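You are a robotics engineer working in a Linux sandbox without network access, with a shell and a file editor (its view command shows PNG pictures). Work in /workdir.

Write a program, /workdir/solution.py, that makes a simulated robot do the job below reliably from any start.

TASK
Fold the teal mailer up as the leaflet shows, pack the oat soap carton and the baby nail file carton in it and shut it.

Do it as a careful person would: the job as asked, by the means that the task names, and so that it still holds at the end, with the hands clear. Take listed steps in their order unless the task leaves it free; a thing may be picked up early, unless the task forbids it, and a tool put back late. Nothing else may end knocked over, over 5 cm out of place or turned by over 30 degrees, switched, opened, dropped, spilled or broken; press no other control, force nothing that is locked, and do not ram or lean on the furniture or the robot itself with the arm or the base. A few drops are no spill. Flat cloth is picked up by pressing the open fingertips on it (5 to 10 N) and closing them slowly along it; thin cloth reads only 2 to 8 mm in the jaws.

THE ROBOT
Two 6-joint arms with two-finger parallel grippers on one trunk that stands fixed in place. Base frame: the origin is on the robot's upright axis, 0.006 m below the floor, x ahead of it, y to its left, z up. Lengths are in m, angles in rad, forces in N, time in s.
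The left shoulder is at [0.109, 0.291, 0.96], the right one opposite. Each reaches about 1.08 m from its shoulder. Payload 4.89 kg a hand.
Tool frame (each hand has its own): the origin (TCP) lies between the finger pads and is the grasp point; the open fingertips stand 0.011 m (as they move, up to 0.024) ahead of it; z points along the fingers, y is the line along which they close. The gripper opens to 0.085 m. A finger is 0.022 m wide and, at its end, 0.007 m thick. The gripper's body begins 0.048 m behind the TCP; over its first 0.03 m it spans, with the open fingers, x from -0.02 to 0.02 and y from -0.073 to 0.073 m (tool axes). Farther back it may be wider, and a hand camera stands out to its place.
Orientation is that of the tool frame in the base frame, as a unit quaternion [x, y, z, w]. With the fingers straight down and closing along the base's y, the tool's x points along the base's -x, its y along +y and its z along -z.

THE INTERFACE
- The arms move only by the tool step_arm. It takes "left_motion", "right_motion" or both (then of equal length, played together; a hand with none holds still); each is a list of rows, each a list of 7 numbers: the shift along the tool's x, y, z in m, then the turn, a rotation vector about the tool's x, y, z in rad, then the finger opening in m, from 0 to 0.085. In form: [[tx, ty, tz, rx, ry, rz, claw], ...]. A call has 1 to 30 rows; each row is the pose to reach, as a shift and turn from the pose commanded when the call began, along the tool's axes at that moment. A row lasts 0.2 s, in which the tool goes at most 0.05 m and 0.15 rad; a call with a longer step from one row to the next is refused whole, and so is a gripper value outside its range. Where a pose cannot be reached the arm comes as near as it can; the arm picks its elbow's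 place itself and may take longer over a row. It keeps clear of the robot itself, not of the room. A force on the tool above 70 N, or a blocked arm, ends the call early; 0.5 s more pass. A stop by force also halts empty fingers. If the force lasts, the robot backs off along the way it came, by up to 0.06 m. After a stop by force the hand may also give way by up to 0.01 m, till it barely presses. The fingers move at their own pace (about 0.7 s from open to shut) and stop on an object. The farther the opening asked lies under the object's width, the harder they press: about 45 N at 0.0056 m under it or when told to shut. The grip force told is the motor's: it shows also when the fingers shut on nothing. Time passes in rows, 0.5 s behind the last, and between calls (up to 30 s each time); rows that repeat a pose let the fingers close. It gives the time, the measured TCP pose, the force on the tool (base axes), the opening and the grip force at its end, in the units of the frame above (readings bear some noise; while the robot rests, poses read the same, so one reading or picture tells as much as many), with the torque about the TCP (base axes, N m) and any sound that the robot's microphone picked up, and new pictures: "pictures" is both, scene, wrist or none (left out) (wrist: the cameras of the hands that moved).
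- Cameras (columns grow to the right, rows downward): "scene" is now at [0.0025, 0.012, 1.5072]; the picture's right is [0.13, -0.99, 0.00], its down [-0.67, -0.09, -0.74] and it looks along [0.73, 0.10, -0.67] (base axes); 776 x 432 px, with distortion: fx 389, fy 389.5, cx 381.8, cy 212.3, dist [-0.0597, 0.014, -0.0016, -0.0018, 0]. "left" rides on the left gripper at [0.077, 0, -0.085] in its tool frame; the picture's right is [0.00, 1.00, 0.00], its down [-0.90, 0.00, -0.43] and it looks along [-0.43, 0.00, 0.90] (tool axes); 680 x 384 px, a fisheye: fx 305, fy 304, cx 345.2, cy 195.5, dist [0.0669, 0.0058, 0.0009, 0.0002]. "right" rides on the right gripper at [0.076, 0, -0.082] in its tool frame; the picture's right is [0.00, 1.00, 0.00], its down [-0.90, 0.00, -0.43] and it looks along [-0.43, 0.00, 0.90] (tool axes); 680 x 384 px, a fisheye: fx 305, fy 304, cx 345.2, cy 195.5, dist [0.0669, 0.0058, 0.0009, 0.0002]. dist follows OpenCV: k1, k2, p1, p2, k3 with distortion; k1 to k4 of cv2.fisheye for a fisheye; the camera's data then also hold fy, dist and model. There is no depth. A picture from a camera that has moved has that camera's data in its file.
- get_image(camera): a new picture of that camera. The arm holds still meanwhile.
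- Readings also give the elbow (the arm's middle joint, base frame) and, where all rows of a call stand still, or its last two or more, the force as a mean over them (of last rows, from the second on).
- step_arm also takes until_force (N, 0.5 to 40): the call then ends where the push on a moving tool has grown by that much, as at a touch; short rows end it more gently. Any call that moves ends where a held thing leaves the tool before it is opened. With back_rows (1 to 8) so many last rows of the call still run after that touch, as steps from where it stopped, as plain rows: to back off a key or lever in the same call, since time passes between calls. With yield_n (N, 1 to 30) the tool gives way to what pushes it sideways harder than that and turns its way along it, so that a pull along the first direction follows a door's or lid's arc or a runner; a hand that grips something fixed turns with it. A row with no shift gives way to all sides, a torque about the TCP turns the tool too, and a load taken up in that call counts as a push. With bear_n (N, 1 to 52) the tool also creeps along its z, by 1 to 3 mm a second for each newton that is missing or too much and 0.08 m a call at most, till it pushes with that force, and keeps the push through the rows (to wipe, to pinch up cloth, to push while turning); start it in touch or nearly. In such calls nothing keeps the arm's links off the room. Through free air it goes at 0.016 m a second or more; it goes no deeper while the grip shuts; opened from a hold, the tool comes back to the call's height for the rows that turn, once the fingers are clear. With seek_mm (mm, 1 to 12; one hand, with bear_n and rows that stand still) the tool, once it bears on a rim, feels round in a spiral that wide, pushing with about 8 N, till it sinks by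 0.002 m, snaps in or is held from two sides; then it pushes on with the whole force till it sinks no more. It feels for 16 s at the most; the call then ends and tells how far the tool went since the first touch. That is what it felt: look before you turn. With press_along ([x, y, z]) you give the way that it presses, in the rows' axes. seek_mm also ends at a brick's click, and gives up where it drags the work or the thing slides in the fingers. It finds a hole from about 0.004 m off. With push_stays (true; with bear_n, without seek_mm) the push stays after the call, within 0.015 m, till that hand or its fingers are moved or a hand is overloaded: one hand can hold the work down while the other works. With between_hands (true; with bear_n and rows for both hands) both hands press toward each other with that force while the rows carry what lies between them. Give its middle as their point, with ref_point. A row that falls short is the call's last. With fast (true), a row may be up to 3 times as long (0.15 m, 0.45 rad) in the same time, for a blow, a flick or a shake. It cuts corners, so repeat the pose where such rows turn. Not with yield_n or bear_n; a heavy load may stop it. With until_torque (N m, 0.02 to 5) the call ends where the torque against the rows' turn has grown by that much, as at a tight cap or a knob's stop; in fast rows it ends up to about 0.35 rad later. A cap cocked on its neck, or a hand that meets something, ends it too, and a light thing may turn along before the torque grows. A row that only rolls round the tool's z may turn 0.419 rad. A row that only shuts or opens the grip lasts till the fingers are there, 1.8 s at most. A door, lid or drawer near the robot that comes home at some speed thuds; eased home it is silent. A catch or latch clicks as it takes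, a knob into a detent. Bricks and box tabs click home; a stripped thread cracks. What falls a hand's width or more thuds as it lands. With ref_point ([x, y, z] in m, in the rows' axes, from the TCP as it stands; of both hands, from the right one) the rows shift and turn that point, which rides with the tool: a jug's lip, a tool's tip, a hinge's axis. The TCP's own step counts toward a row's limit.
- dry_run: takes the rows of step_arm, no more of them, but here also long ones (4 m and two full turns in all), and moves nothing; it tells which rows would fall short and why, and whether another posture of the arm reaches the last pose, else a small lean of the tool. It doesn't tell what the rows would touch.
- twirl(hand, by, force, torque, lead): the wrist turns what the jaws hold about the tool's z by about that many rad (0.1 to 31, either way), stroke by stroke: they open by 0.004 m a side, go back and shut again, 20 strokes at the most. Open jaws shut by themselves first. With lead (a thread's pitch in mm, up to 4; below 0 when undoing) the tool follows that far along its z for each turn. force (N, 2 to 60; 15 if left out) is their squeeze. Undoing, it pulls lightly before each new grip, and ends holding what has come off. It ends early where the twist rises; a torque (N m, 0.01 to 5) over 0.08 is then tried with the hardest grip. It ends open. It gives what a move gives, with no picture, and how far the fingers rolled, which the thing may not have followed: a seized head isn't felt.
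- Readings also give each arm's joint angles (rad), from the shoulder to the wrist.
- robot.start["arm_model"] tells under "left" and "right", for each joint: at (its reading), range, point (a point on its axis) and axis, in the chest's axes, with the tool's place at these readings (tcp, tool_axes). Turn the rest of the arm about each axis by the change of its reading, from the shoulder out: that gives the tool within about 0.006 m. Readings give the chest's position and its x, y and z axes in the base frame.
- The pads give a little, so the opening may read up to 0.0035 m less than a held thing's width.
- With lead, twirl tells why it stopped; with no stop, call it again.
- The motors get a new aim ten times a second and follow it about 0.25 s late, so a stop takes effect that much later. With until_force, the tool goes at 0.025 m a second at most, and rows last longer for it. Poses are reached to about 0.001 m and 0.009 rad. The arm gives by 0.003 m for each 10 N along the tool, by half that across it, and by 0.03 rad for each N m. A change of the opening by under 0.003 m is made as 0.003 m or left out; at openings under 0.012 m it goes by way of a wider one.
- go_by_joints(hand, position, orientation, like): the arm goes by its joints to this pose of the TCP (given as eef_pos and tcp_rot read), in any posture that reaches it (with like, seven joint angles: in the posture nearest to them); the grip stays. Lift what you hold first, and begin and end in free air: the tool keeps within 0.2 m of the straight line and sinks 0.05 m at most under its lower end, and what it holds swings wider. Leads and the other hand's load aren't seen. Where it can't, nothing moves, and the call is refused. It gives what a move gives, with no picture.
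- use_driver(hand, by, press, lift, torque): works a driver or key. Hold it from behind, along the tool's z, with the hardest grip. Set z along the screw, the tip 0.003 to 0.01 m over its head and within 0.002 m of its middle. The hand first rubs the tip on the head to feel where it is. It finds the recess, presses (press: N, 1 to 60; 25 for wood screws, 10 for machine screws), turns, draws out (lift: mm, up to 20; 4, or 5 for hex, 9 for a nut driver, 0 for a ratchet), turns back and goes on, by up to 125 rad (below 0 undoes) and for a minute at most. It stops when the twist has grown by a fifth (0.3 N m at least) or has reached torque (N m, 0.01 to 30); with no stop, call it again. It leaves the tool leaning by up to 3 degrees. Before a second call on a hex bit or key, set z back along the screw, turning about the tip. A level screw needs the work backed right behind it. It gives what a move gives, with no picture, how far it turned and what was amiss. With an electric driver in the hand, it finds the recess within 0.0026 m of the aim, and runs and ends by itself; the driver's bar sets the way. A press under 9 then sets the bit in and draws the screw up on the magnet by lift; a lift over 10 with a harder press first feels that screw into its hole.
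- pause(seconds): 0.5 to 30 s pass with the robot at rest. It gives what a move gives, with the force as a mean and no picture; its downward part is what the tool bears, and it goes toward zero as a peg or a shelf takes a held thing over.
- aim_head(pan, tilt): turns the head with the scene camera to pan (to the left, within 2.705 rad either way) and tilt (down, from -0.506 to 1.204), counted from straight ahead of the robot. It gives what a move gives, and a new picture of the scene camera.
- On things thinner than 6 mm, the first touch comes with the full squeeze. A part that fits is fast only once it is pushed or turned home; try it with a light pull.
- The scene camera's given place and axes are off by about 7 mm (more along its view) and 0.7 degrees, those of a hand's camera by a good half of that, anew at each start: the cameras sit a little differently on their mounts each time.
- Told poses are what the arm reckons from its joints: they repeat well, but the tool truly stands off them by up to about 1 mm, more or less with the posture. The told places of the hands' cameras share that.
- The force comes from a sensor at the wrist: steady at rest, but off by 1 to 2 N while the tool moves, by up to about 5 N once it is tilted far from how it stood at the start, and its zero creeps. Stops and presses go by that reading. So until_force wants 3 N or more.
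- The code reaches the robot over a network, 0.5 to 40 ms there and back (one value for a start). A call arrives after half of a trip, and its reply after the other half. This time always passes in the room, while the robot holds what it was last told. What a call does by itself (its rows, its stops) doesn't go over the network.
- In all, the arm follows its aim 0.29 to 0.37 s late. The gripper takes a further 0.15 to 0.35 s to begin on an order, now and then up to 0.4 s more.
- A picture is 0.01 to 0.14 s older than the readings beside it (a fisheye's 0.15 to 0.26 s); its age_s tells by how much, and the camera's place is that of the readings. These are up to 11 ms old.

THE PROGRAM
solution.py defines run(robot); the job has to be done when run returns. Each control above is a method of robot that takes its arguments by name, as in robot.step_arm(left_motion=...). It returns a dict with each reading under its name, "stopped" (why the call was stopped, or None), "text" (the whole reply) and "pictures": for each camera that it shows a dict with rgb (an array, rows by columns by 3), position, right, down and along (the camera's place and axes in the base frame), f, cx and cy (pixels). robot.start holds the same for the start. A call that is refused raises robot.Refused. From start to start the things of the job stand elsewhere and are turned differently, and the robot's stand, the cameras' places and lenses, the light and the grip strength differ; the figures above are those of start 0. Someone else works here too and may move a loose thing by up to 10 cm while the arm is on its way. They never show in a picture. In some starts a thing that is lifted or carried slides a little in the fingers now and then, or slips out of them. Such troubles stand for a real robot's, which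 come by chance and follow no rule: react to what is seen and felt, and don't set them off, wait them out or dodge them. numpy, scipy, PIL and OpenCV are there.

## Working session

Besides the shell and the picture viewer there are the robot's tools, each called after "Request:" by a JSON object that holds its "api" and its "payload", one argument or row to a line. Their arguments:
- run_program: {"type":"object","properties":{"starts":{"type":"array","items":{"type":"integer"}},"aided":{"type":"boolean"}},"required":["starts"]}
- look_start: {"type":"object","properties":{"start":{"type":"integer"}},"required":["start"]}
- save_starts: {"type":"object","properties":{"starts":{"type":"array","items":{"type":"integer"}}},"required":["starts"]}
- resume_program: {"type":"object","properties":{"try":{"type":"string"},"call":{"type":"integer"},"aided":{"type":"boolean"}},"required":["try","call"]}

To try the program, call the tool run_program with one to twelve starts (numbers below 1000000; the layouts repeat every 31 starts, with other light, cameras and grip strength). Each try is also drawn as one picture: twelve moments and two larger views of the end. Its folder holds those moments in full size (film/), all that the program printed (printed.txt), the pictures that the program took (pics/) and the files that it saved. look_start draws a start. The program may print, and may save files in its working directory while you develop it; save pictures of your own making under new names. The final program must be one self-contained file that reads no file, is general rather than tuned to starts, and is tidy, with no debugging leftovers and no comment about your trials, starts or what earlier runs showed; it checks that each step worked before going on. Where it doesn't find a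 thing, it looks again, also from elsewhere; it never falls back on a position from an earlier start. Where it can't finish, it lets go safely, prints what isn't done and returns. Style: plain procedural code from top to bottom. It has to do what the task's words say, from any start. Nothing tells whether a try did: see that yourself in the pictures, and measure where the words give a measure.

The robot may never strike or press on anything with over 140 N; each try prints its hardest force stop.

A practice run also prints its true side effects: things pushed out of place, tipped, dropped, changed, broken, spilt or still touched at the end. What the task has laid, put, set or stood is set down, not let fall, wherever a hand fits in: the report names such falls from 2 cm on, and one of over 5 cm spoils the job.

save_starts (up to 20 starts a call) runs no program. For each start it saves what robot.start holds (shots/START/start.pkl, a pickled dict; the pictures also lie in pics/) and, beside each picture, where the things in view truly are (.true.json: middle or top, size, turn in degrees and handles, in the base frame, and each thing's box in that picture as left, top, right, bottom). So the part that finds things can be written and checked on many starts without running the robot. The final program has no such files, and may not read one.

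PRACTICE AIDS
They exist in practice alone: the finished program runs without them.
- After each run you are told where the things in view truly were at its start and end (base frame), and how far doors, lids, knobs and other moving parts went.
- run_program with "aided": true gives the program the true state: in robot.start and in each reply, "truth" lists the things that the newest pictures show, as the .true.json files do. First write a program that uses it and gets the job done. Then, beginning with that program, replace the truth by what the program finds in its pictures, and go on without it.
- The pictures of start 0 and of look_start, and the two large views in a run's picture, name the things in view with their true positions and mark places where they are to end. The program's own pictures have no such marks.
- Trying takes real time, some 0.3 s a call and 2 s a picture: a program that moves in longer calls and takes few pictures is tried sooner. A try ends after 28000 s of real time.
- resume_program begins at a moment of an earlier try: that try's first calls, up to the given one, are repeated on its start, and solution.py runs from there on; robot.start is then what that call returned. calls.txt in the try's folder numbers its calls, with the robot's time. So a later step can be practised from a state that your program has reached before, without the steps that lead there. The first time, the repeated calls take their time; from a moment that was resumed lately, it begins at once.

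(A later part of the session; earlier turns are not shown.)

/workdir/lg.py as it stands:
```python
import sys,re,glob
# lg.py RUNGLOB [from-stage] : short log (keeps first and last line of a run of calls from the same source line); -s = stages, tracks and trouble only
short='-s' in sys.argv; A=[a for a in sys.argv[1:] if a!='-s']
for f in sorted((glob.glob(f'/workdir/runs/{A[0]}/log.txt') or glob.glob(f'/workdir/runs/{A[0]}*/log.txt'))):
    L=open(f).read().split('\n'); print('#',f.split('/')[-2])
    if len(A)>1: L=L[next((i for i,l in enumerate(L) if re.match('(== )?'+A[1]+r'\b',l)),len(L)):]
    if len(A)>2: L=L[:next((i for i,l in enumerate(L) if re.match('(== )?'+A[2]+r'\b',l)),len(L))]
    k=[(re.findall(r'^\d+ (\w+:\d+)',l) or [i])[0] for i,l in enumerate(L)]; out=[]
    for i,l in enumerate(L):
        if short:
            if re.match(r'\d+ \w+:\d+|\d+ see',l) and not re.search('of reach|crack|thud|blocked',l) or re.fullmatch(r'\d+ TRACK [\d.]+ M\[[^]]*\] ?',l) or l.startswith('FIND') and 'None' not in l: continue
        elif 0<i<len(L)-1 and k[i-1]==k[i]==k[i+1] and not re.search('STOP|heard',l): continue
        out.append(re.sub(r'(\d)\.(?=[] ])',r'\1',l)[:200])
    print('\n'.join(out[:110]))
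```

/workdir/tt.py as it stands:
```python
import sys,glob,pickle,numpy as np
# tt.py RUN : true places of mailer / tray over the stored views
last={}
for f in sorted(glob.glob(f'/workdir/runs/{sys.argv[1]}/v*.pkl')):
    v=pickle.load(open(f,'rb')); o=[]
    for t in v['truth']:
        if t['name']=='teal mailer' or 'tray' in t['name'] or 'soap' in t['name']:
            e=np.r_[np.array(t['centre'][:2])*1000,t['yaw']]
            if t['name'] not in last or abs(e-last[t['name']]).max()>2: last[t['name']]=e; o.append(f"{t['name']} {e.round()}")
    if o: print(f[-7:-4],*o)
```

Request:
{"api": "run_program", "payload": {
  "starts": [103,122,124,6,3,131,132,137,151,152],
  "aided": true
}}

```text
start 103: the program ran to its end; ended at 637 s after 348 calls; force stops 0; side effects: none; picture: runs/071_start103/film.png
truly, at the start (base frame, m): teal mailer middle [0.776, 0.308, 0.744], turned -67.0 degrees; oat soap carton middle [0.872, -0.063, 0.756], turned -90.0 degrees; teal mailer inside top [0.78, 0.31, 0.746], turned -67.0 degrees; baby nail file carton middle [0.871, -0.167, 0.755], turned -90.0 degrees; teal mailer left front ear middle [0.651, 0.379, 0.744], turned to -0.0 degrees (shut 90.0, open 0.0); teal mailer left outer wall middle [0.726, 0.423, 0.744], turned to 0.0 degrees (shut 90.0, open 0.0); teal mailer left wall top middle [0.712, 0.455, 0.744], turned to -0.0 degrees (shut 90.0, open 0.0); teal mailer front wall middle [0.696, 0.273, 0.744], turned to -0.0 degrees (shut 90.0, open 0.0); teal mailer left inner wall middle [0.699, 0.486, 0.744], turned to -0.0 degrees (shut 90.0, open 0.0); teal mailer left back ear middle [0.81, 0.448, 0.744], turned to 0.0 degrees (shut 90.0, open 0.0); teal mailer back wall middle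 [0.857, 0.343, 0.744], turned to -0.0 degrees (shut 90.0, open 0.0); teal mailer right front ear middle [0.742, 0.168, 0.744], turned to -0.0 degrees (shut 90.0, open 0.0); gift tray middle [0.871, -0.115, 0.747], turned -90.0 degrees; teal mailer right outer wall middle [0.826, 0.194, 0.744], turned to 0.0 degrees (shut 90.0, open 0.0); teal mailer left lid wing middle [0.894, 0.474, 0.744], turned to 0.0 degrees (shut 90.0, open 0.0); teal mailer lid middle [0.936, 0.378, 0.744], turned to -0.0 degrees (shut 90.0, open 0.0)
truly, at the end (base frame, m): teal mailer middle [0.767, 0.245, 0.744], turned -95.0 degrees; teal mailer right wall top middle [0.759, 0.155, 0.808], turned to 83.2 degrees (shut 90.0, open 0.0); teal mailer left wall top middle [0.775, 0.335, 0.807], turned to 93.6 degrees (shut 90.0, open 0.0); teal mailer right outer wall middle [0.758, 0.152, 0.776], turned to 89.6 degrees (shut 90.0, open 0.0); teal mailer left outer wall middle [0.775, 0.338, 0.776], turned to 89.6 degrees (shut 90.0, open 0.0); teal mailer right lid wing middle [0.76, 0.163, 0.782], turned to 87.9 degrees (shut 90.0, open 0.0); teal mailer right inner wall middle [0.759, 0.159, 0.777], turned to 97.2 degrees (shut 90.0, open 0.0); teal mailer left inner wall middle [0.774, 0.331, 0.776], turned to 85.7 degrees (shut 90.0, open 0.0); teal mailer lid middle [0.767, 0.245, 0.805], turned to 91.3 degrees (shut 90.0, open 0.0); teal mailer front wall middle [0.71, 0.25, 0.775], turned to 89.3 degrees (shut 90.0, open 0.0); gift tray middle [0.871, -0.115, 0.747], turned -90.0 degrees
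truly, parts that move: teal mailer left front ear turns from 90 (shut) to 0 (open) degrees: -0 at the start, -0 to 143.1 on the way, 89.5 at the end; teal mailer left outer wall turns from 90 (shut) to 0 (open) degrees: 0 at the start, 0 to 90.4 on the way, 89.6 at the end; teal mailer left wall top turns from 90 (shut) to 0 (open) degrees: -0 at the start, -0.2 to 95.1 on the way, 93.6 at the end; teal mailer front wall turns from 90 (shut) to 0 (open) degrees: -0 at the start, -0 to 128 on the way, 89.3 at the end; teal mailer left inner wall turns from 90 (shut) to 0 (open) degrees: -0 at the start, -0 to 140.3 on the way, 85.7 at the end; teal mailer left back ear turns from 90 (shut) to 0 (open) degrees: 0 at the start, 0 to 142.3 on the way, 89.5 at the end; teal mailer back wall turns from 90 (shut) to 0 (open) degrees: -0 at the start, -0 to 128.8 on the way, 91 at the end; teal mailer right front ear turns from 90 (shut) to 0 (open) degrees: -0 at the start, -0 to 141.3 on the way, 89.5 at the end

start 122: the program ran to its end; ended at 662 s after 352 calls; force stops 0; side effects: none; picture: runs/071_start122/film.png
truly, at the start (base frame, m): teal mailer middle [0.656, 0.2, 0.746], turned -66.0 degrees; oat soap carton middle [0.791, -0.163, 0.759], turned -43.0 degrees; teal mailer inside top [0.659, 0.201, 0.748], turned -66.0 degrees; baby nail file carton middle [0.857, -0.225, 0.758], turned -43.0 degrees; teal mailer left inner wall middle [0.576, 0.377, 0.746], turned to -0.0 degrees (shut 90.0, open 0.0); teal mailer left wall top middle [0.59, 0.345, 0.746], turned to -0.0 degrees (shut 90.0, open 0.0); teal mailer left back ear middle [0.688, 0.34, 0.746], turned to 0.0 degrees (shut 90.0, open 0.0); teal mailer left outer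 wall middle [0.604, 0.314, 0.746], turned to 0.0 degrees (shut 90.0, open 0.0); teal mailer left lid wing middle [0.772, 0.367, 0.746], turned to 0.0 degrees (shut 90.0, open 0.0); teal mailer left front ear middle [0.53, 0.269, 0.746], turned to -0.0 degrees (shut 90.0, open 0.0); teal mailer back wall middle [0.736, 0.236, 0.746], turned to -0.0 degrees (shut 90.0, open 0.0); teal mailer lid middle [0.815, 0.271, 0.746], turned to -0.0 degrees (shut 90.0, open 0.0); teal mailer front wall middle [0.576, 0.164, 0.746], turned to -0.0 degrees (shut 90.0, open 0.0); teal mailer right front ear middle [0.624, 0.059, 0.746], turned to -0.0 degrees (shut 90.0, open 0.0); teal mailer tuck flap middle [0.89, 0.305, 0.746], turned to -0.0 degrees (shut 90.0, open 0.0); teal mailer right inner wall middle [0.735, 0.023, 0.746], turned to -0.0 degrees (shut 90.0, open 0.0)
truly, at the end (base frame, m): teal mailer middle [0.65, 0.201, 0.746], turned -87.0 degrees; teal mailer right wall top middle [0.655, 0.111, 0.81], turned to 85.9 degrees (shut 90.0, open 0.0); teal mailer left wall top middle [0.645, 0.291, 0.809], turned to 93.3 degrees (shut 90.0, open 0.0); teal mailer right outer wall middle [0.656, 0.108, 0.778], turned to 89.6 degrees (shut 90.0, open 0.0); teal mailer left outer wall middle [0.644, 0.295, 0.778], turned to 89.6 degrees (shut 90.0, open 0.0); teal mailer right lid wing middle [0.656, 0.119, 0.784], turned to 87.9 degrees (shut 90.0, open 0.0); teal mailer right inner wall middle [0.655, 0.115, 0.779], turned to 94.5 degrees (shut 90.0, open 0.0); teal mailer left inner wall middle [0.645, 0.288, 0.778], turned to 86.1 degrees (shut 90.0, open 0.0); teal mailer lid middle [0.65, 0.201, 0.807], turned to 91.2 degrees (shut 90.0, open 0.0); teal mailer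 front wall middle [0.593, 0.198, 0.778], turned to 89.3 degrees (shut 90.0, open 0.0); gift tray middle [0.824, -0.194, 0.75], turned -43.0 degrees
truly, parts that move: teal mailer left inner wall turns from 90 (shut) to 0 (open) degrees: -0 at the start, -0 to 141.1 on the way, 86.1 at the end; teal mailer left wall top turns from 90 (shut) to 0 (open) degrees: -0 at the start, -0 to 95 on the way, 93.3 at the end; teal mailer left back ear turns from 90 (shut) to 0 (open) degrees: 0 at the start, 0 to 143.7 on the way, 89.5 at the end; teal mailer left outer wall turns from 90 (shut) to 0 (open) degrees: 0 at the start, 0 to 90.5 on the way, 89.6 at the end; teal mailer left lid wing turns from 90 (shut) to 0 (open) degrees: 0 at the start, 0 to 94.1 on the way, 88.9 at the end; teal mailer left front ear turns from 90 (shut) to 0 (open) degrees: -0 at the start, -0 to 143.1 on the way, 89.5 at the end; teal mailer back wall turns from 90 (shut) to 0 (open) degrees: -0 at the start, -0 to 122.5 on the way, 91.1 at the end; teal mailer lid turns from 90 (shut) to 0 (open) degrees: -0 at the start, -59.4 to 91.3 on the way, 91.2 at the end

start 124: the program ran to its end; ended at 719 s after 387 calls; force stops 0; side effects: gift box flap is still touched; picture: runs/071_start124/film.png
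truly, at the start (base frame, m): teal mailer middle [0.777, 0.3, 0.748], turned -110.0 degrees; oat soap carton middle [0.978, 0.012, 0.76], turned -155.0 degrees; teal mailer inside top [0.781, 0.298, 0.749], turned -110.0 degrees; baby nail file carton middle [0.887, -0.03, 0.759], turned -155.0 degrees; teal mailer left front ear middle [0.736, 0.438, 0.748], turned to -0.0 degrees (shut 90.0, open 0.0); teal mailer front wall middle [0.695, 0.33, 0.748], turned to -0.0 degrees (shut 90.0, open 0.0); teal mailer right front ear middle [0.656, 0.222, 0.748], turned to -0.0 degrees (shut 90.0, open 0.0); teal mailer left outer wall middle [0.821, 0.417, 0.748], turned to 0.0 degrees (shut 90.0, open 0.0); teal mailer left wall top middle [0.833, 0.45, 0.748], turned to -0.0 degrees (shut 90.0, open 0.0); teal mailer left inner wall middle [0.845, 0.482, 0.748], turned to -0.0 degrees (shut 90.0, open 0.0); teal mailer right outer wall middle [0.734, 0.183, 0.748], turned to 0.0 degrees (shut 90.0, open 0.0); teal mailer left back ear middle [0.898, 0.377, 0.748], turned to 0.0 degrees (shut 90.0, open 0.0); teal mailer right wall top middle [0.722, 0.15, 0.748], turned to -0.0 degrees (shut 90.0, open 0.0); teal mailer right inner wall middle [0.71, 0.118, 0.748], turned to -0.0 degrees (shut 90.0, open 0.0); teal mailer back wall middle [0.86, 0.269, 0.748], turned to -0.0 degrees (shut 90.0, open 0.0)
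truly, at the end (base frame, m): teal mailer middle [0.689, 0.437, 0.748], turned -76.0 degrees; oat soap carton middle [0.696, 0.409, 0.76], turned -75.0 degrees; baby nail file carton middle [0.682, 0.456, 0.759], turned -73.0 degrees; teal mailer tuck flap middle [0.653, 0.428, 0.89], turned to 72.0 degrees (shut 90.0, open 0.0); teal mailer lid middle [0.711, 0.442, 0.855], turned to 35.4 degrees (shut 90.0, open 0.0); teal mailer right lid wing middle [0.712, 0.357, 0.841], turned to 87.2 degrees (shut 90.0, open 0.0); teal mailer right wall top middle [0.711, 0.349, 0.811], turned to 79.0 degrees (shut 90.0, open 0.0); teal mailer left lid wing middle [0.672, 0.518, 0.841], turned to 86.9 degrees (shut 90.0, open 0.0); teal mailer right outer wall middle [0.711, 0.346, 0.779], turned to 89.6 degrees (shut 90.0, open 0.0); teal mailer right inner wall middle [0.71, 0.353, 0.781], turned to 100.2 degrees (shut 90.0, open 0.0); teal mailer front wall middle [0.634, 0.423, 0.779], turned to 89.7 degrees (shut 90.0, open 0.0); teal mailer left wall top middle [0.667, 0.524, 0.81], turned to 93.6 degrees (shut 90.0, open 0.0); teal mailer back wall middle [0.743, 0.45, 0.779], turned to 91.2 degrees (shut 90.0, open 0.0); teal mailer left inner wall middle [0.668, 0.52, 0.779], turned to 85.7 degrees (shut 90.0, open 0.0); teal mailer left outer wall middle [0.666, 0.527, 0.779], turned to 89.6 degrees (shut 90.0, open 0.0); gift tray middle [0.932, -0.009, 0.751], turned -155.0 degrees
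truly, parts that move: teal mailer left front ear turns from 90 (shut) to 0 (open) degrees: -0 at the start, -0 to 144.8 on the way, 89.5 at the end; teal mailer front wall turns from 90 (shut) to 0 (open) degrees: -0 at the start, -0 to 127.6 on the way, 89.7 at the end; teal mailer right front ear turns from 90 (shut) to 0 (open) degrees: -0 at the start, -0 to 143.4 on the way, 89.5 at the end; teal mailer left outer wall turns from 90 (shut) to 0 (open) degrees: 0 at the start, 0 to 90.5 on the way, 89.6 at the end; teal mailer left wall top turns from 90 (shut) to 0 (open) degrees: -0 at the start, -0.3 to 95 on the way, 93.6 at the end; teal mailer left inner wall turns from 90 (shut) to 0 (open) degrees: -0 at the start, -0 to 140 on the way, 85.7 at the end; teal mailer right outer wall turns from 90 (shut) to 0 (open) degrees: 0 at the start, 0 to 90.4 on the way, 89.6 at the end; teal mailer left back ear turns from 90 (shut) to 0 (open) degrees: 0 at the start, 0 to 143.7 on the way, 89.5 at the end

start 6: the program ran to its end; ended at 613 s after 345 calls; force stops 0; side effects: none; picture: runs/071_start6/film.png
truly, at the start (base frame, m): teal mailer middle [0.717, 0.089, 0.748], turned -115.0 degrees; oat soap carton middle [0.658, -0.323, 0.76], turned -40.0 degrees; teal mailer inside top [0.721, 0.088, 0.749], turned -115.0 degrees; baby nail file carton middle [0.73, -0.382, 0.759], turned -40.0 degrees; teal mailer left front ear middle [0.686, 0.23, 0.748], turned to -0.0 degrees (shut 90.0, open 0.0); teal mailer front wall middle [0.638, 0.126, 0.748], turned to -0.0 degrees (shut 90.0, open 0.0); teal mailer left outer wall middle [0.769, 0.203, 0.748], turned to 0.0 degrees (shut 90.0, open 0.0); gift tray middle [0.694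, -0.353, 0.751], turned -40.0 degrees; teal mailer left wall top middle [0.784, 0.235, 0.748], turned to -0.0 degrees (shut 90.0, open 0.0); teal mailer left inner wall middle [0.798, 0.266, 0.748], turned to -0.0 degrees (shut 90.0, open 0.0); teal mailer right front ear middle [0.591, 0.021, 0.748], turned to -0.0 degrees (shut 90.0, open 0.0); teal mailer left back ear middle [0.844, 0.158, 0.748], turned to 0.0 degrees (shut 90.0, open 0.0); teal mailer back wall middle [0.798, 0.053, 0.748], turned to -0.0 degrees (shut 90.0, open 0.0); teal mailer right inner wall middle [0.637, -0.087, 0.748], turned to -0.0 degrees (shut 90.0, open 0.0); teal mailer right outer wall middle [0.665, -0.024, 0.748], turned to 0.0 degrees (shut 90.0, open 0.0); teal mailer right wall top middle [0.651, -0.056, 0.748], turned to -0.0 degrees (shut 90.0, open 0.0)
truly, at the end (base frame, m): teal mailer middle [0.724, 0.089, 0.748], turned -91.0 degrees; teal mailer right wall top middle [0.721, -0.001, 0.811], turned to 83.4 degrees (shut 90.0, open 0.0); teal mailer left wall top middle [0.726, 0.179, 0.811], turned to 92.6 degrees (shut 90.0, open 0.0); teal mailer right outer wall middle [0.721, -0.004, 0.78], turned to 89.6 degrees (shut 90.0, open 0.0); teal mailer left outer wall middle [0.726, 0.183, 0.78], turned to 89.6 degrees (shut 90.0, open 0.0); teal mailer right lid wing middle [0.723, 0.006, 0.785], turned to 87.9 degrees (shut 90.0, open 0.0); teal mailer right inner wall middle [0.722, 0.002, 0.781], turned to 96.9 degrees (shut 90.0, open 0.0); teal mailer left inner wall middle [0.726, 0.176, 0.78], turned to 87.1 degrees (shut 90.0, open 0.0); teal mailer lid middle [0.724, 0.089, 0.809], turned to 91.2 degrees (shut 90.0, open 0.0); teal mailer front wall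 middle [0.667, 0.091, 0.779], turned to 89.2 degrees (shut 90.0, open 0.0); gift tray middle [0.694, -0.352, 0.751], turned -40.0 degrees
truly, parts that move: teal mailer left front ear turns from 90 (shut) to 0 (open) degrees: -0 at the start, -0 to 142.8 on the way, 89.5 at the end; teal mailer front wall turns from 90 (shut) to 0 (open) degrees: -0 at the start, -0 to 130.2 on the way, 89.2 at the end; teal mailer left outer wall turns from 90 (shut) to 0 (open) degrees: 0 at the start, 0 to 90.5 on the way, 89.6 at the end; teal mailer left wall top turns from 90 (shut) to 0 (open) degrees: -0 at the start, -0.4 to 95 on the way, 92.6 at the end; teal mailer left inner wall turns from 90 (shut) to 0 (open) degrees: -0 at the start, -0 to 140.7 on the way, 87.1 at the end; teal mailer right front ear turns from 90 (shut) to 0 (open) degrees: -0 at the start, -0 to 140.6 on the way, 89.5 at the end; teal mailer left back ear turns from 90 (shut) to 0 (open) degrees: 0 at the start, 0 to 142 on the way, 89.5 at the end; teal mailer back wall turns from 90 (shut) to 0 (open) degrees: -0 at the start, -0 to 132.9 on the way, 91.1 at the end

start 3: the program ran to its end; ended at 676 s after 351 calls; force stops 0; side effects: none; picture: runs/071_start3/film.png
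truly, at the start (base frame, m): teal mailer middle [0.747, 0.231, 0.733], turned -110.0 degrees; oat soap carton middle [0.854, -0.111, 0.746], turned -39.0 degrees; teal mailer inside top [0.751, 0.23, 0.734], turned -110.0 degrees; baby nail file carton middle [0.932, -0.175, 0.745], turned -39.0 degrees; teal mailer left front ear middle [0.704, 0.368, 0.733], turned to -0.0 degrees (shut 90.0, open 0.0); teal mailer front wall middle [0.664, 0.26, 0.733], turned to -0.0 degrees (shut 90.0, open 0.0); teal mailer left outer wall middle [0.789, 0.349, 0.733], turned to 0.0 degrees (shut 90.0, open 0.0); teal mailer left wall top middle [0.801, 0.382, 0.733], turned to -0.0 degrees (shut 90.0, open 0.0); teal mailer left inner wall middle [0.812, 0.414, 0.733], turned to -0.0 degrees (shut 90.0, open 0.0); teal mailer right front ear middle [0.627, 0.152, 0.733], turned to -0.0 degrees (shut 90.0, open 0.0); teal mailer left back ear middle [0.867, 0.31, 0.733], turned to 0.0 degrees (shut 90.0, open 0.0); teal mailer back wall middle [0.83, 0.202, 0.733], turned to -0.0 degrees (shut 90.0, open 0.0); teal mailer right outer wall middle [0.705, 0.113, 0.733], turned to 0.0 degrees (shut 90.0, open 0.0); teal mailer right wall top middle [0.693, 0.08, 0.733], turned to -0.0 degrees (shut 90.0, open 0.0); teal mailer right back ear middle [0.79, 0.094, 0.733], turned to 0.0 degrees (shut 90.0, open 0.0); teal mailer left lid wing middle [0.947, 0.272, 0.733], turned to 0.0 degrees (shut 90.0, open 0.0)
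truly, at the end (base frame, m): teal mailer middle [0.763, 0.166, 0.733], turned -95.0 degrees; teal mailer left wall top middle [0.771, 0.256, 0.797], turned to 82.1 degrees (shut 90.0, open 0.0); teal mailer right wall top middle [0.755, 0.076, 0.796], turned to 82.6 degrees (shut 90.0, open 0.0); teal mailer left outer wall middle [0.771, 0.259, 0.765], turned to 89.6 degrees (shut 90.0, open 0.0); teal mailer right outer wall middle [0.755, 0.073, 0.765], turned to 89.7 degrees (shut 90.0, open 0.0); teal mailer right inner wall middle [0.756, 0.079, 0.766], turned to 97.8 degrees (shut 90.0, open 0.0); teal mailer left inner wall middle [0.77, 0.252, 0.766], turned to 97.2 degrees (shut 90.0, open 0.0); teal mailer lid middle [0.763, 0.166, 0.794], turned to 91.3 degrees (shut 90.0, open 0.0); teal mailer front wall middle [0.706, 0.171, 0.764], turned to 89.3 degrees (shut 90.0, open 0.0); gift tray middle [0.893, -0.143, 0.737], turned -39.0 degrees
truly, parts that move: teal mailer left front ear turns from 90 (shut) to 0 (open) degrees: -0 at the start, -0 to 147 on the way, 89.5 at the end; teal mailer front wall turns from 90 (shut) to 0 (open) degrees: -0 at the start, -0 to 126.3 on the way, 89.3 at the end; teal mailer left outer wall turns from 90 (shut) to 0 (open) degrees: 0 at the start, 0 to 90.5 on the way, 89.6 at the end; teal mailer left wall top turns from 90 (shut) to 0 (open) degrees: -0 at the start, -0.4 to 83.5 on the way, 82.1 at the end; teal mailer left inner wall turns from 90 (shut) to 0 (open) degrees: -0 at the start, -0 to 139.6 on the way, 97.2 at the end; teal mailer right front ear turns from 90 (shut) to 0 (open) degrees: -0 at the start, -0 to 141.5 on the way, 89.5 at the end; teal mailer left back ear turns from 90 (shut)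 to 0 (open) degrees: 0 at the start, 0 to 144.2 on the way, 89.5 at the end; teal mailer back wall turns from 90 (shut) to 0 (open) degrees: -0 at the start, -0 to 130.1 on the way, 91.1 at the end

start 131: the program ran to its end; ended at 646 s after 354 calls; force stops 0; side effects: none; picture: runs/071_start131/film.png
truly, at the start (base frame, m): teal mailer middle [0.695, 0.113, 0.744], turned -83.0 degrees; oat soap carton middle [0.799, -0.226, 0.757], turned -106.0 degrees; teal mailer inside top [0.699, 0.114, 0.746], turned -83.0 degrees; baby nail file carton middle [0.772, -0.316, 0.755], turned -106.0 degrees; gift tray middle [0.785, -0.271, 0.747], turned -106.0 degrees; teal mailer left front ear middle [0.595, 0.217, 0.744], turned to -0.0 degrees (shut 90.0, open 0.0); teal mailer front wall middle [0.608, 0.103, 0.744], turned to -0.0 degrees (shut 90.0, open 0.0); teal mailer right inner wall middle [0.718, -0.079, 0.744], turned to -0.0 degrees (shut 90.0, open 0.0); teal mailer left outer wall middle [0.68, 0.237, 0.744], turned to 0.0 degrees (shut 90.0, open 0.0); teal mailer left wall top middle [0.676, 0.272, 0.744], turned to -0.0 degrees (shut 90.0, open 0.0); teal mailer right front ear middle [0.622, -0.011, 0.744], turned to -0.0 degrees (shut 90.0, open 0.0); teal mailer left inner wall middle [0.672, 0.306, 0.744], turned to -0.0 degrees (shut 90.0, open 0.0); teal mailer right wall top middle [0.714, -0.045, 0.744], turned to -0.0 degrees (shut 90.0, open 0.0); teal mailer right outer wall middle [0.71, -0.011, 0.744], turned to 0.0 degrees (shut 90.0, open 0.0); teal mailer left back ear middle [0.767, 0.238, 0.744], turned to 0.0 degrees (shut 90.0, open 0.0); teal mailer back wall middle [0.782, 0.124, 0.744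], turned to -0.0 degrees (shut 90.0, open 0.0)
truly, at the end (base frame, m): teal mailer middle [0.653, 0.115, 0.744], turned -91.0 degrees; teal mailer right wall top middle [0.652, 0.025, 0.808], turned to 83.6 degrees (shut 90.0, open 0.0); teal mailer left wall top middle [0.654, 0.205, 0.807], turned to 93.4 degrees (shut 90.0, open 0.0); teal mailer right outer wall middle [0.652, 0.021, 0.776], turned to 89.6 degrees (shut 90.0, open 0.0); teal mailer left outer wall middle [0.654, 0.208, 0.776], turned to 89.6 degrees (shut 90.0, open 0.0); teal mailer right lid wing middle [0.653, 0.032, 0.782], turned to 87.9 degrees (shut 90.0, open 0.0); teal mailer right inner wall middle [0.652, 0.028, 0.777], turned to 96.8 degrees (shut 90.0, open 0.0); teal mailer left inner wall middle [0.654, 0.201, 0.776], turned to 86.1 degrees (shut 90.0, open 0.0); teal mailer lid middle [0.654, 0.115, 0.805], turned to 91.2 degrees (shut 90.0, open 0.0); teal mailer front wall middle [0.596, 0.115, 0.775], turned to 89.2 degrees (shut 90.0, open 0.0); gift tray middle [0.785, -0.271, 0.747], turned -106.0 degrees
truly, parts that move: teal mailer left front ear turns from 90 (shut) to 0 (open) degrees: -0 at the start, -0 to 144.9 on the way, 89.5 at the end; teal mailer front wall turns from 90 (shut) to 0 (open) degrees: -0 at the start, -0 to 131.5 on the way, 89.2 at the end; teal mailer right inner wall turns from 90 (shut) to 0 (open) degrees: -0 at the start, -0 to 139.2 on the way, 96.8 at the end; teal mailer left outer wall turns from 90 (shut) to 0 (open) degrees: 0 at the start, 0 to 90.5 on the way, 89.6 at the end; teal mailer left wall top turns from 90 (shut) to 0 (open) degrees: -0 at the start, -0.2 to 95.1 on the way, 93.4 at the end; teal mailer right front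 ear turns from 90 (shut) to 0 (open) degrees: -0 at the start, -0 to 141.7 on the way, 89.5 at the end; teal mailer left inner wall turns from 90 (shut) to 0 (open) degrees: -0 at the start, -0 to 140.8 on the way, 86.1 at the end; teal mailer right wall top turns from 90 (shut) to 0 (open) degrees: -0 at the start, -0.1 to 83.6 on the way, 83.6 at the end

start 132: the program ran to its end; ended at 636 s after 355 calls; force stops 0; side effects: none; picture: runs/071_start132/film.png
truly, at the start (base frame, m): teal mailer middle [0.648, 0.282, 0.738], turned -46.0 degrees; oat soap carton middle [0.864, -0.102, 0.752], turned 56.0 degrees; teal mailer inside top [0.651, 0.285, 0.74], turned -46.0 degrees; baby nail file carton middle [0.922, -0.017, 0.75], turned 56.0 degrees; teal mailer left back ear middle [0.631, 0.425, 0.738], turned to 0.0 degrees (shut 90.0, open 0.0); teal mailer left lid wing middle [0.702, 0.479, 0.738], turned to 0.0 degrees (shut 90.0, open 0.0); teal mailer left outer wall middle [0.562, 0.373, 0.738], turned to 0.0 degrees (shut 90.0, open 0.0); teal mailer left wall top middle [0.538, 0.398, 0.738], turned to -0.0 degrees (shut 90.0, open 0.0); teal mailer back wall middle [0.712, 0.343, 0.738], turned to -0.0 degrees (shut 90.0, open 0.0); teal mailer left inner wall middle [0.514, 0.423, 0.738], turned to -0.0 degrees (shut 90.0, open 0.0); teal mailer lid middle [0.774, 0.403, 0.738], turned to -0.0 degrees (shut 90.0, open 0.0); teal mailer left front ear middle [0.506, 0.306, 0.738], turned to -0.0 degrees (shut 90.0, open 0.0); teal mailer tuck flap middle [0.834, 0.46, 0.738], turned to -0.0 degrees (shut 90.0, open 0.0); teal mailer front wall middle [0.585, 0.222, 0.738], turned to -0.0 degrees (shut 90.0,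 open 0.0); teal mailer right back ear middle [0.79, 0.259, 0.738], turned to 0.0 degrees (shut 90.0, open 0.0); teal mailer right lid wing middle [0.847, 0.327, 0.738], turned to 0.0 degrees (shut 90.0, open 0.0)
truly, at the end (base frame, m): teal mailer middle [0.667, 0.263, 0.738], turned -80.0 degrees; teal mailer left wall top middle [0.651, 0.351, 0.801], turned to 93.4 degrees (shut 90.0, open 0.0); teal mailer right wall top middle [0.683, 0.174, 0.801], turned to 92.9 degrees (shut 90.0, open 0.0); teal mailer left outer wall middle [0.651, 0.355, 0.77], turned to 89.6 degrees (shut 90.0, open 0.0); teal mailer right outer wall middle [0.684, 0.171, 0.77], turned to 89.6 degrees (shut 90.0, open 0.0); teal mailer right lid wing middle [0.683, 0.181, 0.776], turned to 87.9 degrees (shut 90.0, open 0.0); teal mailer left inner wall middle [0.652, 0.348, 0.77], turned to 86.0 degrees (shut 90.0, open 0.0); teal mailer right inner wall middle [0.683, 0.177, 0.77], turned to 87.5 degrees (shut 90.0, open 0.0); teal mailer lid middle [0.668, 0.263, 0.799], turned to 91.2 degrees (shut 90.0, open 0.0); teal mailer front wall middle [0.611, 0.253, 0.77], turned to 89.2 degrees (shut 90.0, open 0.0); gift tray middle [0.893, -0.06, 0.742], turned 56.0 degrees
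truly, parts that move: teal mailer left back ear turns from 90 (shut) to 0 (open) degrees: 0 at the start, -0.3 to 144.2 on the way, 89.5 at the end; teal mailer left lid wing turns from 90 (shut) to 0 (open) degrees: 0 at the start, 0 to 94.2 on the way, 89 at the end; teal mailer left outer wall turns from 90 (shut) to 0 (open) degrees: 0 at the start, 0 to 90.5 on the way, 89.6 at the end; teal mailer left wall top turns from 90 (shut) to 0 (open) degrees: -0 at the start, -0.2 to 95 on the way, 93.4 at the end; teal mailer back wall turns from 90 (shut) to 0 (open) degrees: -0 at the start, -0 to 134.4 on the way, 91.1 at the end; teal mailer left inner wall turns from 90 (shut) to 0 (open) degrees: -0 at the start, -0 to 140.3 on the way, 86 at the end; teal mailer lid turns from 90 (shut) to 0 (open) degrees: -0 at the start, -70 to 91.3 on the way, 91.2 at the end; teal mailer left front ear turns from 90 (shut) to 0 (open) degrees: -0 at the start, -0 to 144.1 on the way, 89.5 at the end

start 137: the program ran to its end; ended at 574 s after 335 calls; force stops 0; side effects: none; picture: runs/071_start137/film.png
truly, at the start (base frame, m): teal mailer middle [0.708, 0.298, 0.749], turned -90.0 degrees; oat soap carton middle [0.974, 0.016, 0.761], turned 156.0 degrees; teal mailer inside top [0.712, 0.298, 0.75], turned -90.0 degrees; baby nail file carton middle [0.891, 0.053, 0.76], turned 156.0 degrees; teal mailer left front ear middle [0.622, 0.413, 0.749], turned to -0.0 degrees (shut 90.0, open 0.0); teal mailer left outer wall middle [0.709, 0.423, 0.749], turned to 0.0 degrees (shut 90.0, open 0.0); teal mailer left wall top middle [0.709, 0.457, 0.749], turned to -0.0 degrees (shut 90.0, open 0.0); teal mailer left inner wall middle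 [0.709, 0.492, 0.749], turned to -0.0 degrees (shut 90.0, open 0.0); teal mailer front wall middle [0.621, 0.298, 0.749], turned to -0.0 degrees (shut 90.0, open 0.0); teal mailer left back ear middle [0.795, 0.412, 0.749], turned to 0.0 degrees (shut 90.0, open 0.0); teal mailer back wall middle [0.796, 0.297, 0.749], turned to -0.0 degrees (shut 90.0, open 0.0); teal mailer right front ear middle [0.621, 0.183, 0.749], turned to -0.0 degrees (shut 90.0, open 0.0); teal mailer left lid wing middle [0.883, 0.402, 0.749], turned to 0.0 degrees (shut 90.0, open 0.0); teal mailer right outer wall middle [0.708, 0.173, 0.749], turned to 0.0 degrees (shut 90.0, open 0.0); teal mailer lid middle [0.883, 0.297, 0.749], turned to -0.0 degrees (shut 90.0, open 0.0); teal mailer right back ear middle [0.794, 0.182, 0.749], turned to 0.0 degrees (shut 90.0, open 0.0)
truly, at the end (base frame, m): teal mailer middle [0.674, 0.272, 0.749], turned -78.0 degrees; oat soap carton middle [0.69, 0.244, 0.76], turned 103.0 degrees; teal mailer inside top [0.678, 0.273, 0.75], turned -78.0 degrees; baby nail file carton middle [0.673, 0.312, 0.759], turned 103.0 degrees; teal mailer left wall top middle [0.655, 0.36, 0.812], turned to 89.2 degrees (shut 90.0, open 0.0); teal mailer right wall top middle [0.693, 0.184, 0.812], turned to 89.1 degrees (shut 90.0, open 0.0); teal mailer left outer wall middle [0.654, 0.363, 0.78], turned to 89.5 degrees (shut 90.0, open 0.0); teal mailer right outer wall middle [0.694, 0.181, 0.78], turned to 89.5 degrees (shut 90.0, open 0.0); teal mailer left inner wall middle [0.656, 0.356, 0.781], turned to 90.1 degrees (shut 90.0, open 0.0); teal mailer right inner wall middle [0.693, 0.188, 0.781], turned to 90.3 degrees (shut 90.0, open 0.0); teal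 mailer left back ear middle [0.721, 0.375, 0.786], turned to 89.1 degrees (shut 90.0, open 0.0); teal mailer right back ear middle [0.759, 0.198, 0.786], turned to 89.1 degrees (shut 90.0, open 0.0); teal mailer front wall middle [0.619, 0.26, 0.78], turned to 89.3 degrees (shut 90.0, open 0.0); teal mailer left lid wing middle [0.801, 0.405, 0.82], turned to 27.9 degrees (shut 90.0, open 0.0); teal mailer right lid wing middle [0.85, 0.203, 0.811], turned to 0.3 degrees (shut 90.0, open 0.0); teal mailer back wall middle [0.755, 0.29, 0.767], turned to 34.3 degrees (shut 90.0, open 0.0)
truly, parts that move: teal mailer left front ear turns from 90 (shut) to 0 (open) degrees: -0 at the start, -0 to 144.7 on the way, 89.5 at the end; teal mailer left outer wall turns from 90 (shut) to 0 (open) degrees: 0 at the start, 0 to 90.4 on the way, 89.5 at the end; teal mailer left wall top turns from 90 (shut) to 0 (open) degrees: -0 at the start, -0.2 to 90.5 on the way, 89.2 at the end; teal mailer left inner wall turns from 90 (shut) to 0 (open) degrees: -0 at the start, -0 to 129 on the way, 90.1 at the end; teal mailer front wall turns from 90 (shut) to 0 (open) degrees: -0 at the start, -0 to 130.3 on the way, 89.3 at the end; teal mailer left back ear turns from 90 (shut) to 0 (open) degrees: 0 at the start, 0 to 144.6 on the way, 89.1 at the end; teal mailer back wall turns from 90 (shut) to 0 (open) degrees: -0 at the start, -0 to 100.8 on the way, 34.3 at the end; teal mailer right front ear turns from 90 (shut) to 0 (open) degrees: -0 at the start, -0 to 141.7 on the way, 89.5 at the end

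start 151: the program ran to its end; ended at 645 s after 352 calls; force stops 0; side effects: none; picture: runs/071_start151/film.png
truly, at the start (base frame, m): teal mailer middle [0.792, 0.249, 0.749], turned -49.0 degrees; oat soap carton middle [1.019, -0.081, 0.763], turned 109.0 degrees; teal mailer inside top [0.795, 0.251, 0.751], turned -49.0 degrees; baby nail file carton middle [0.989, 0.006, 0.761], turned 109.0 degrees; teal mailer left inner wall middle [0.664, 0.395, 0.749], turned to -0.0 degrees (shut 90.0, open 0.0); teal mailer left wall top middle [0.687, 0.369, 0.749], turned to -0.0 degrees (shut 90.0, open 0.0); teal mailer left outer wall middle [0.71, 0.343, 0.749], turned to 0.0 degrees (shut 90.0, open 0.0); teal mailer left front ear middle [0.651, 0.278, 0.749], turned to -0.0 degrees (shut 90.0, open 0.0); teal mailer left back ear middle [0.781, 0.392, 0.749], turned to 0.0 degrees (shut 90.0, open 0.0); teal mailer front wall middle [0.726, 0.191, 0.749], turned to -0.0 degrees (shut 90.0, open 0.0); teal mailer left lid wing middle [0.854, 0.443, 0.749], turned to 0.0 degrees (shut 90.0, open 0.0); teal mailer back wall middle [0.858, 0.307, 0.749], turned to -0.0 degrees (shut 90.0, open 0.0); teal mailer lid middle [0.923, 0.364, 0.749], turned to -0.0 degrees (shut 90.0, open 0.0); teal mailer right front ear middle [0.802, 0.105, 0.749], turned to -0.0 degrees (shut 90.0, open 0.0); teal mailer right outer wall middle [0.874, 0.155, 0.749], turned to 0.0 degrees (shut 90.0, open 0.0); teal mailer right back ear middle [0.933, 0.219, 0.749], turned to 0.0 degrees (shut 90.0, open 0.0)
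truly, at the end (base frame, m): teal mailer middle [0.769, 0.171, 0.749], turned -74.0 degrees; teal mailer right wall top middle [0.794, 0.084, 0.813], turned to 83.4 degrees (shut 90.0, open 0.0); teal mailer left wall top middle [0.744, 0.258, 0.813], turned to 82.4 degrees (shut 90.0, open 0.0); teal mailer right outer wall middle [0.794, 0.081, 0.781], turned to 89.6 degrees (shut 90.0, open 0.0); teal mailer left outer wall middle [0.743, 0.261, 0.781], turned to 89.6 degrees (shut 90.0, open 0.0); teal mailer right lid wing middle [0.792, 0.092, 0.787], turned to 87.9 degrees (shut 90.0, open 0.0); teal mailer right inner wall middle [0.793, 0.088, 0.782], turned to 96.9 degrees (shut 90.0, open 0.0); teal mailer left inner wall middle [0.745, 0.254, 0.782], turned to 96.9 degrees (shut 90.0, open 0.0); teal mailer lid middle [0.769, 0.171, 0.81], turned to 91.2 degrees (shut 90.0, open 0.0); teal mailer front wall middle [0.714, 0.155, 0.78], turned to 89.3 degrees (shut 90.0, open 0.0); gift tray middle [1.004, -0.038, 0.752], turned 109.0 degrees
truly, parts that move: teal mailer left inner wall turns from 90 (shut) to 0 (open) degrees: -0 at the start, -0 to 139.5 on the way, 96.9 at the end; teal mailer left wall top turns from 90 (shut) to 0 (open) degrees: -0 at the start, -0.3 to 83.8 on the way, 82.4 at the end; teal mailer left outer wall turns from 90 (shut) to 0 (open) degrees: 0 at the start, 0 to 90.6 on the way, 89.6 at the end; teal mailer left front ear turns from 90 (shut) to 0 (open) degrees: -0 at the start, -0 to 143.8 on the way, 89.5 at the end; teal mailer left back ear turns from 90 (shut) to 0 (open) degrees: 0 at the start, 0 to 143 on the way, 89.5 at the end; teal mailer front wall turns from 90 (shut) to 0 (open) degrees: -0 at the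 start, -0 to 129.1 on the way, 89.3 at the end; teal mailer left lid wing turns from 90 (shut) to 0 (open) degrees: 0 at the start, 0 to 94.1 on the way, 89 at the end; teal mailer back wall turns from 90 (shut) to 0 (open) degrees: -0 at the start, -0 to 133.3 on the way, 91.1 at the end

start 152: the program ran to its end; ended at 710 s after 377 calls; force stops 0; side effects: none; picture: runs/071_start152/film.png
truly, at the start (base frame, m): teal mailer middle [0.737, 0.194, 0.739], turned -114.0 degrees; oat soap carton middle [0.891, -0.16, 0.753], turned -2.0 degrees; teal mailer inside top [0.741, 0.193, 0.74], turned -114.0 degrees; baby nail file carton middle [0.984, -0.163, 0.751], turned -2.0 degrees; teal mailer front wall middle [0.657, 0.23, 0.739], turned to -0.0 degrees (shut 90.0, open 0.0); teal mailer left front ear middle [0.705, 0.334, 0.739], turned to -0.0 degrees (shut 90.0, open 0.0); teal mailer right front ear middle [0.612, 0.124, 0.739], turned to -0.0 degrees (shut 90.0, open 0.0); teal mailer left outer wall middle [0.788, 0.309, 0.739], turned to 0.0 degrees (shut 90.0, open 0.0); teal mailer right outer wall middle [0.687, 0.08, 0.739], turned to 0.0 degrees (shut 90.0, open 0.0); teal mailer left wall top middle [0.802, 0.34, 0.739], turned to -0.0 degrees (shut 90.0, open 0.0); teal mailer right wall top middle [0.673, 0.048, 0.739], turned to -0.0 degrees (shut 90.0, open 0.0); teal mailer left inner wall middle [0.816, 0.372, 0.739], turned to -0.0 degrees (shut 90.0, open 0.0); teal mailer right inner wall middle [0.659, 0.017, 0.739], turned to -0.0 degrees (shut 90.0, open 0.0); teal mailer back wall middle [0.818, 0.159, 0.739], turned to -0.0 degrees (shut 90.0, open 0.0)
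truly, at the end (base frame, m): teal mailer middle [0.729, 0.179, 0.739], turned -90.0 degrees; teal mailer right wall top middle [0.73, 0.089, 0.802], turned to 83.4 degrees (shut 90.0, open 0.0); teal mailer left wall top middle [0.728, 0.269, 0.802], turned to 93.2 degrees (shut 90.0, open 0.0); teal mailer right outer wall middle [0.73, 0.085, 0.771], turned to 89.6 degrees (shut 90.0, open 0.0); teal mailer left outer wall middle [0.728, 0.272, 0.771], turned to 89.6 degrees (shut 90.0, open 0.0); teal mailer right lid wing middle [0.731, 0.096, 0.776], turned to 87.9 degrees (shut 90.0, open 0.0); teal mailer right inner wall middle [0.73, 0.092, 0.772], turned to 96.9 degrees (shut 90.0, open 0.0); teal mailer left inner wall middle [0.728, 0.265, 0.771], turned to 86.2 degrees (shut 90.0, open 0.0); teal mailer lid middle [0.729, 0.179, 0.8], turned to 91.2 degrees (shut 90.0, open 0.0); teal mailer front wall middle [0.672, 0.178, 0.77], turned to 89.3 degrees (shut 90.0, open 0.0); gift tray middle [0.937, -0.162, 0.742], turned -2.0 degrees
truly, parts that move: teal mailer front wall turns from 90 (shut) to 0 (open) degrees: -0 at the start, -0 to 130 on the way, 89.3 at the end; teal mailer left front ear turns from 90 (shut) to 0 (open) degrees: -0 at the start, -0 to 143 on the way, 89.5 at the end; teal mailer right front ear turns from 90 (shut) to 0 (open) degrees: -0 at the start, -0 to 141.9 on the way, 89.5 at the end; teal mailer left outer wall turns from 90 (shut) to 0 (open) degrees: 0 at the start, 0 to 90.5 on the way, 89.6 at the end; teal mailer right outer wall turns from 90 (shut) to 0 (open) degrees: 0 at the start, 0 to 90.5 on the way, 89.6 at the end; teal mailer left wall top turns from 90 (shut) to 0 (open) degrees: -0 at the start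, -0.4 to 95.2 on the way, 93.2 at the end; teal mailer right wall top turns from 90 (shut) to 0 (open) degrees: -0 at the start, -0 to 83.4 on the way, 83.4 at the end; teal mailer left inner wall turns from 90 (shut) to 0 (open) degrees: -0 at the start, -0 to 140.2 on the way, 86.2 at the end
```

```bash
cd /workdir; grep -h FAILED runs/071*/log.txt; python3 tt.py 071_start124 | tail -8;  python3 lg.py 071_start124 home | cut -c1-260; python3 lg.py 071_start137 walls sides | grep -E 'fold_back|TRACK' | cut -c1-170 | head -14; python3 lg.py 071_start137 flaps | cut -c1-170 | head -24
```

```text
FAILED home Trouble('a hand was stopped on its way')
FAILED flaps Trouble('the left wing could not be pinched')
295 oat soap carton [687. 214. -63.]
306 oat soap carton [667. 239. -66.]
330 oat soap carton [678. 222. -66.]
337 oat soap carton [618. 382. -65.]
349 teal mailer [597. 403. -65.]
356 teal mailer [608. 416. -74.] oat soap carton [625. 391. -73.]
359 teal mailer [610. 419. -76.]
367 teal mailer [687. 437. -76.] oat soap carton [694. 410. -75.]
# 071_start124
== home @364 t=693 real=999
365 let_wing_go:1337 l[-121 -45.6 109.5] F[2.3 -2.3 -0.9] g14.1/0.1 M[-1.4 -0.2 1.8 -0.4 0 ] lw=87
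366 take_lid_in_fork:1397 l[-200.4 -79.9 180.2] F[-1 1.2 -0.5] g84.4/0.0 M[-0.5 -0.4 1.8 -0.4 0 ]
368 TRACK 0.04 M[-0.9 -1.3 1.8 -0.1 0 ]
369 take_lid_in_fork:1400 l[0.4 -6.9 166.5] F[-0.9 1.8 -0.5] g56.5/0.0 
370 take_lid_in_fork:1401 l[10.5 -14.1 139.9] F[-2.5 1.1 1.4] g56.7/0.5 tuck=73
371 let_wing_go:1337 r[120.7 -45.6 109.7] F[-4.5 -1.3 7.5] g14.1/0.0 M[-0.7 -0.4 1.8 -0.1 0 ] rw=87
372 pin_mailer:1408 r[157.2 -4.9 113.1] F[1.3 0.5 0.6] g0.0/37.7 right hand out of reach, : row 14 (row 14: joint 3 at its end (1 is at the shoulder); short by 0.007 m and 0.14 rad) M[-0.4 0.6 1.8 -0.
377 pin_mailer:1408 r[160.6 -7.7 113.4] F[0.7 0 0.7] g0.0/37.9 right hand out of reach, : row 1 (row 1: joint 3 at its end (1 is at the shoulder); short by 0.01 m and 0.105 rad) 
379 TRACK 0.04 M[0.7 -1.3 1.8 0.8 0 ] rw 94/87
380 hold_down:615 r[159.9 -7.4 111.4] F[1.7 0.3 0.4] g0.0/37.6 right hand out of reach, : row 1 (row 1: joint 3 at its end (1 is at the shoulder); short by 0.036 m and 0.052 rad) 
384 hold_down:615 r[152.9 -10.7 105.7] F[1.1 0 0.3] g0.0/37.7 right hand out of reach, : row 1 (row 1: joint 3 at its end (1 is at the shoulder); short by 0.031 m and 0.052 rad) 
FAILED home Trouble('a hand was stopped on its way')

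28 TRACK 0.01 M[-0.1 -1 1.8 -0.2 0 ]
40 TRACK 0.01 M[0.3 -1.1 1.8 -0 0 ]
47 TRACK 0.01 M[0.2 -1.9 1.8 -0.3 0 ]
50 fold_back_wall:879 l[-91.7 170.1 16.9] F[3.9 -1.6 0.1] g3.3/17.6 M[0.1 -2.9 1.8 0.7 0 ] lw=52
51 fold_back_wall:886 l[-95 65 119.4] F[-4.6 4.8 3.8] g3.3/18.5 M[0.2 -9 1.8 2.7 0 ] back=73
55 fold_back_wall:886 l[-93.4 87 112.3] F[-1.6 -0.9 -7 ] g3.3/17.9 M[0.9 -11.1 6.8 2.7 3 ] lw=50 front=3 lid=-11 back=60
56 fold_back_wall:887 l[-199.2 -80.5 179.2] F[-0.2 0.9 -0.5] g84.0/0.0 M[0.9 -11.1 1.8 1.7 0 ] front=-0 back=51 lid=-6
62 TRACK 0.01 M[0.1 -0.8 1.8 -0.4 0 ]
67 TRACK 0.01 M[0.4 0.1 1.8 -0.4 0 ]
74 TRACK 0.01 M[0.3 -0.4 1.8 0.5 0 ]
81 TRACK 0.01 M[0.2 -0.6 1.8 -0.5 0 ]
88 TRACK 0.01 M[0.2 -0.8 1.8 -0.5 0 ]
97 TRACK 0.03 M[-0.9 -0.6 1.8 -0.6 0 ]
104 TRACK 0.02 M[0.8 -0.8 1.8 -0.6 0 ]
# 071_start137
== flaps @305 t=542 real=787
308 TRACK 0.04 M[-0.3 -1.4 1.8 -0.3 0 ] back 40/34
309 pinch_wing:1322 l[-149.2 150 142.2] F[-0.7 0.5 -0.3] g64.4/0.2 
311 TRACK 0.03 M[-1.5 -1 1.8 -0.5 0 ]
312 pinch_wing:1324 l[-108.3 105.8 105.5] F[-0.5 0.7 -1.7] g0.0/16.7 
313 pinch_wing:1328 l[-199.8 -80.2 180.1] F[-0 0.8 -1 ] g84.0/0.1 
316 TRACK 0.04 M[-0.4 -1.1 1.8 -0.3 0 ]
317 pinch_wing:1322 l[-147.7 144.6 149.3] F[-0.6 0.8 -0.7] g64.0/0.0 
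319 TRACK 0.03 M[-1.2 -0.7 1.8 -0.5 0 ]
320 pinch_wing:1324 l[-108.7 105.2 105.8] F[-1 0.5 -1.4] g0.0/18.8 
321 pinch_wing:1328 l[-200.1 -80 180.4] F[-0.1 1.1 -0.4] g84.0/0.1 
324 TRACK 0.04 M[0.1 -1.5 1.8 -0.3 0 ]
325 pinch_wing:1322 l[-146 144.2 150.5] F[-0.5 0.5 0.1] g64.0/0.0 
327 TRACK 0.02 M[-1.2 -0.9 1.8 -0.5 0 ]
328 pinch_wing:1324 l[-108 106 106] F[-0.3 0.4 -1.7] g0.0/18.7 
329 pinch_wing:1328 l[-199.9 -79.6 180.2] F[-0.2 0.7 -0.9] g84.4/0.0 
332 TRACK 0.04 M[-0.5 -1.3 1.8 -0.3 0 ]
FAILED flaps Trouble('the left wing could not be pinched')
```

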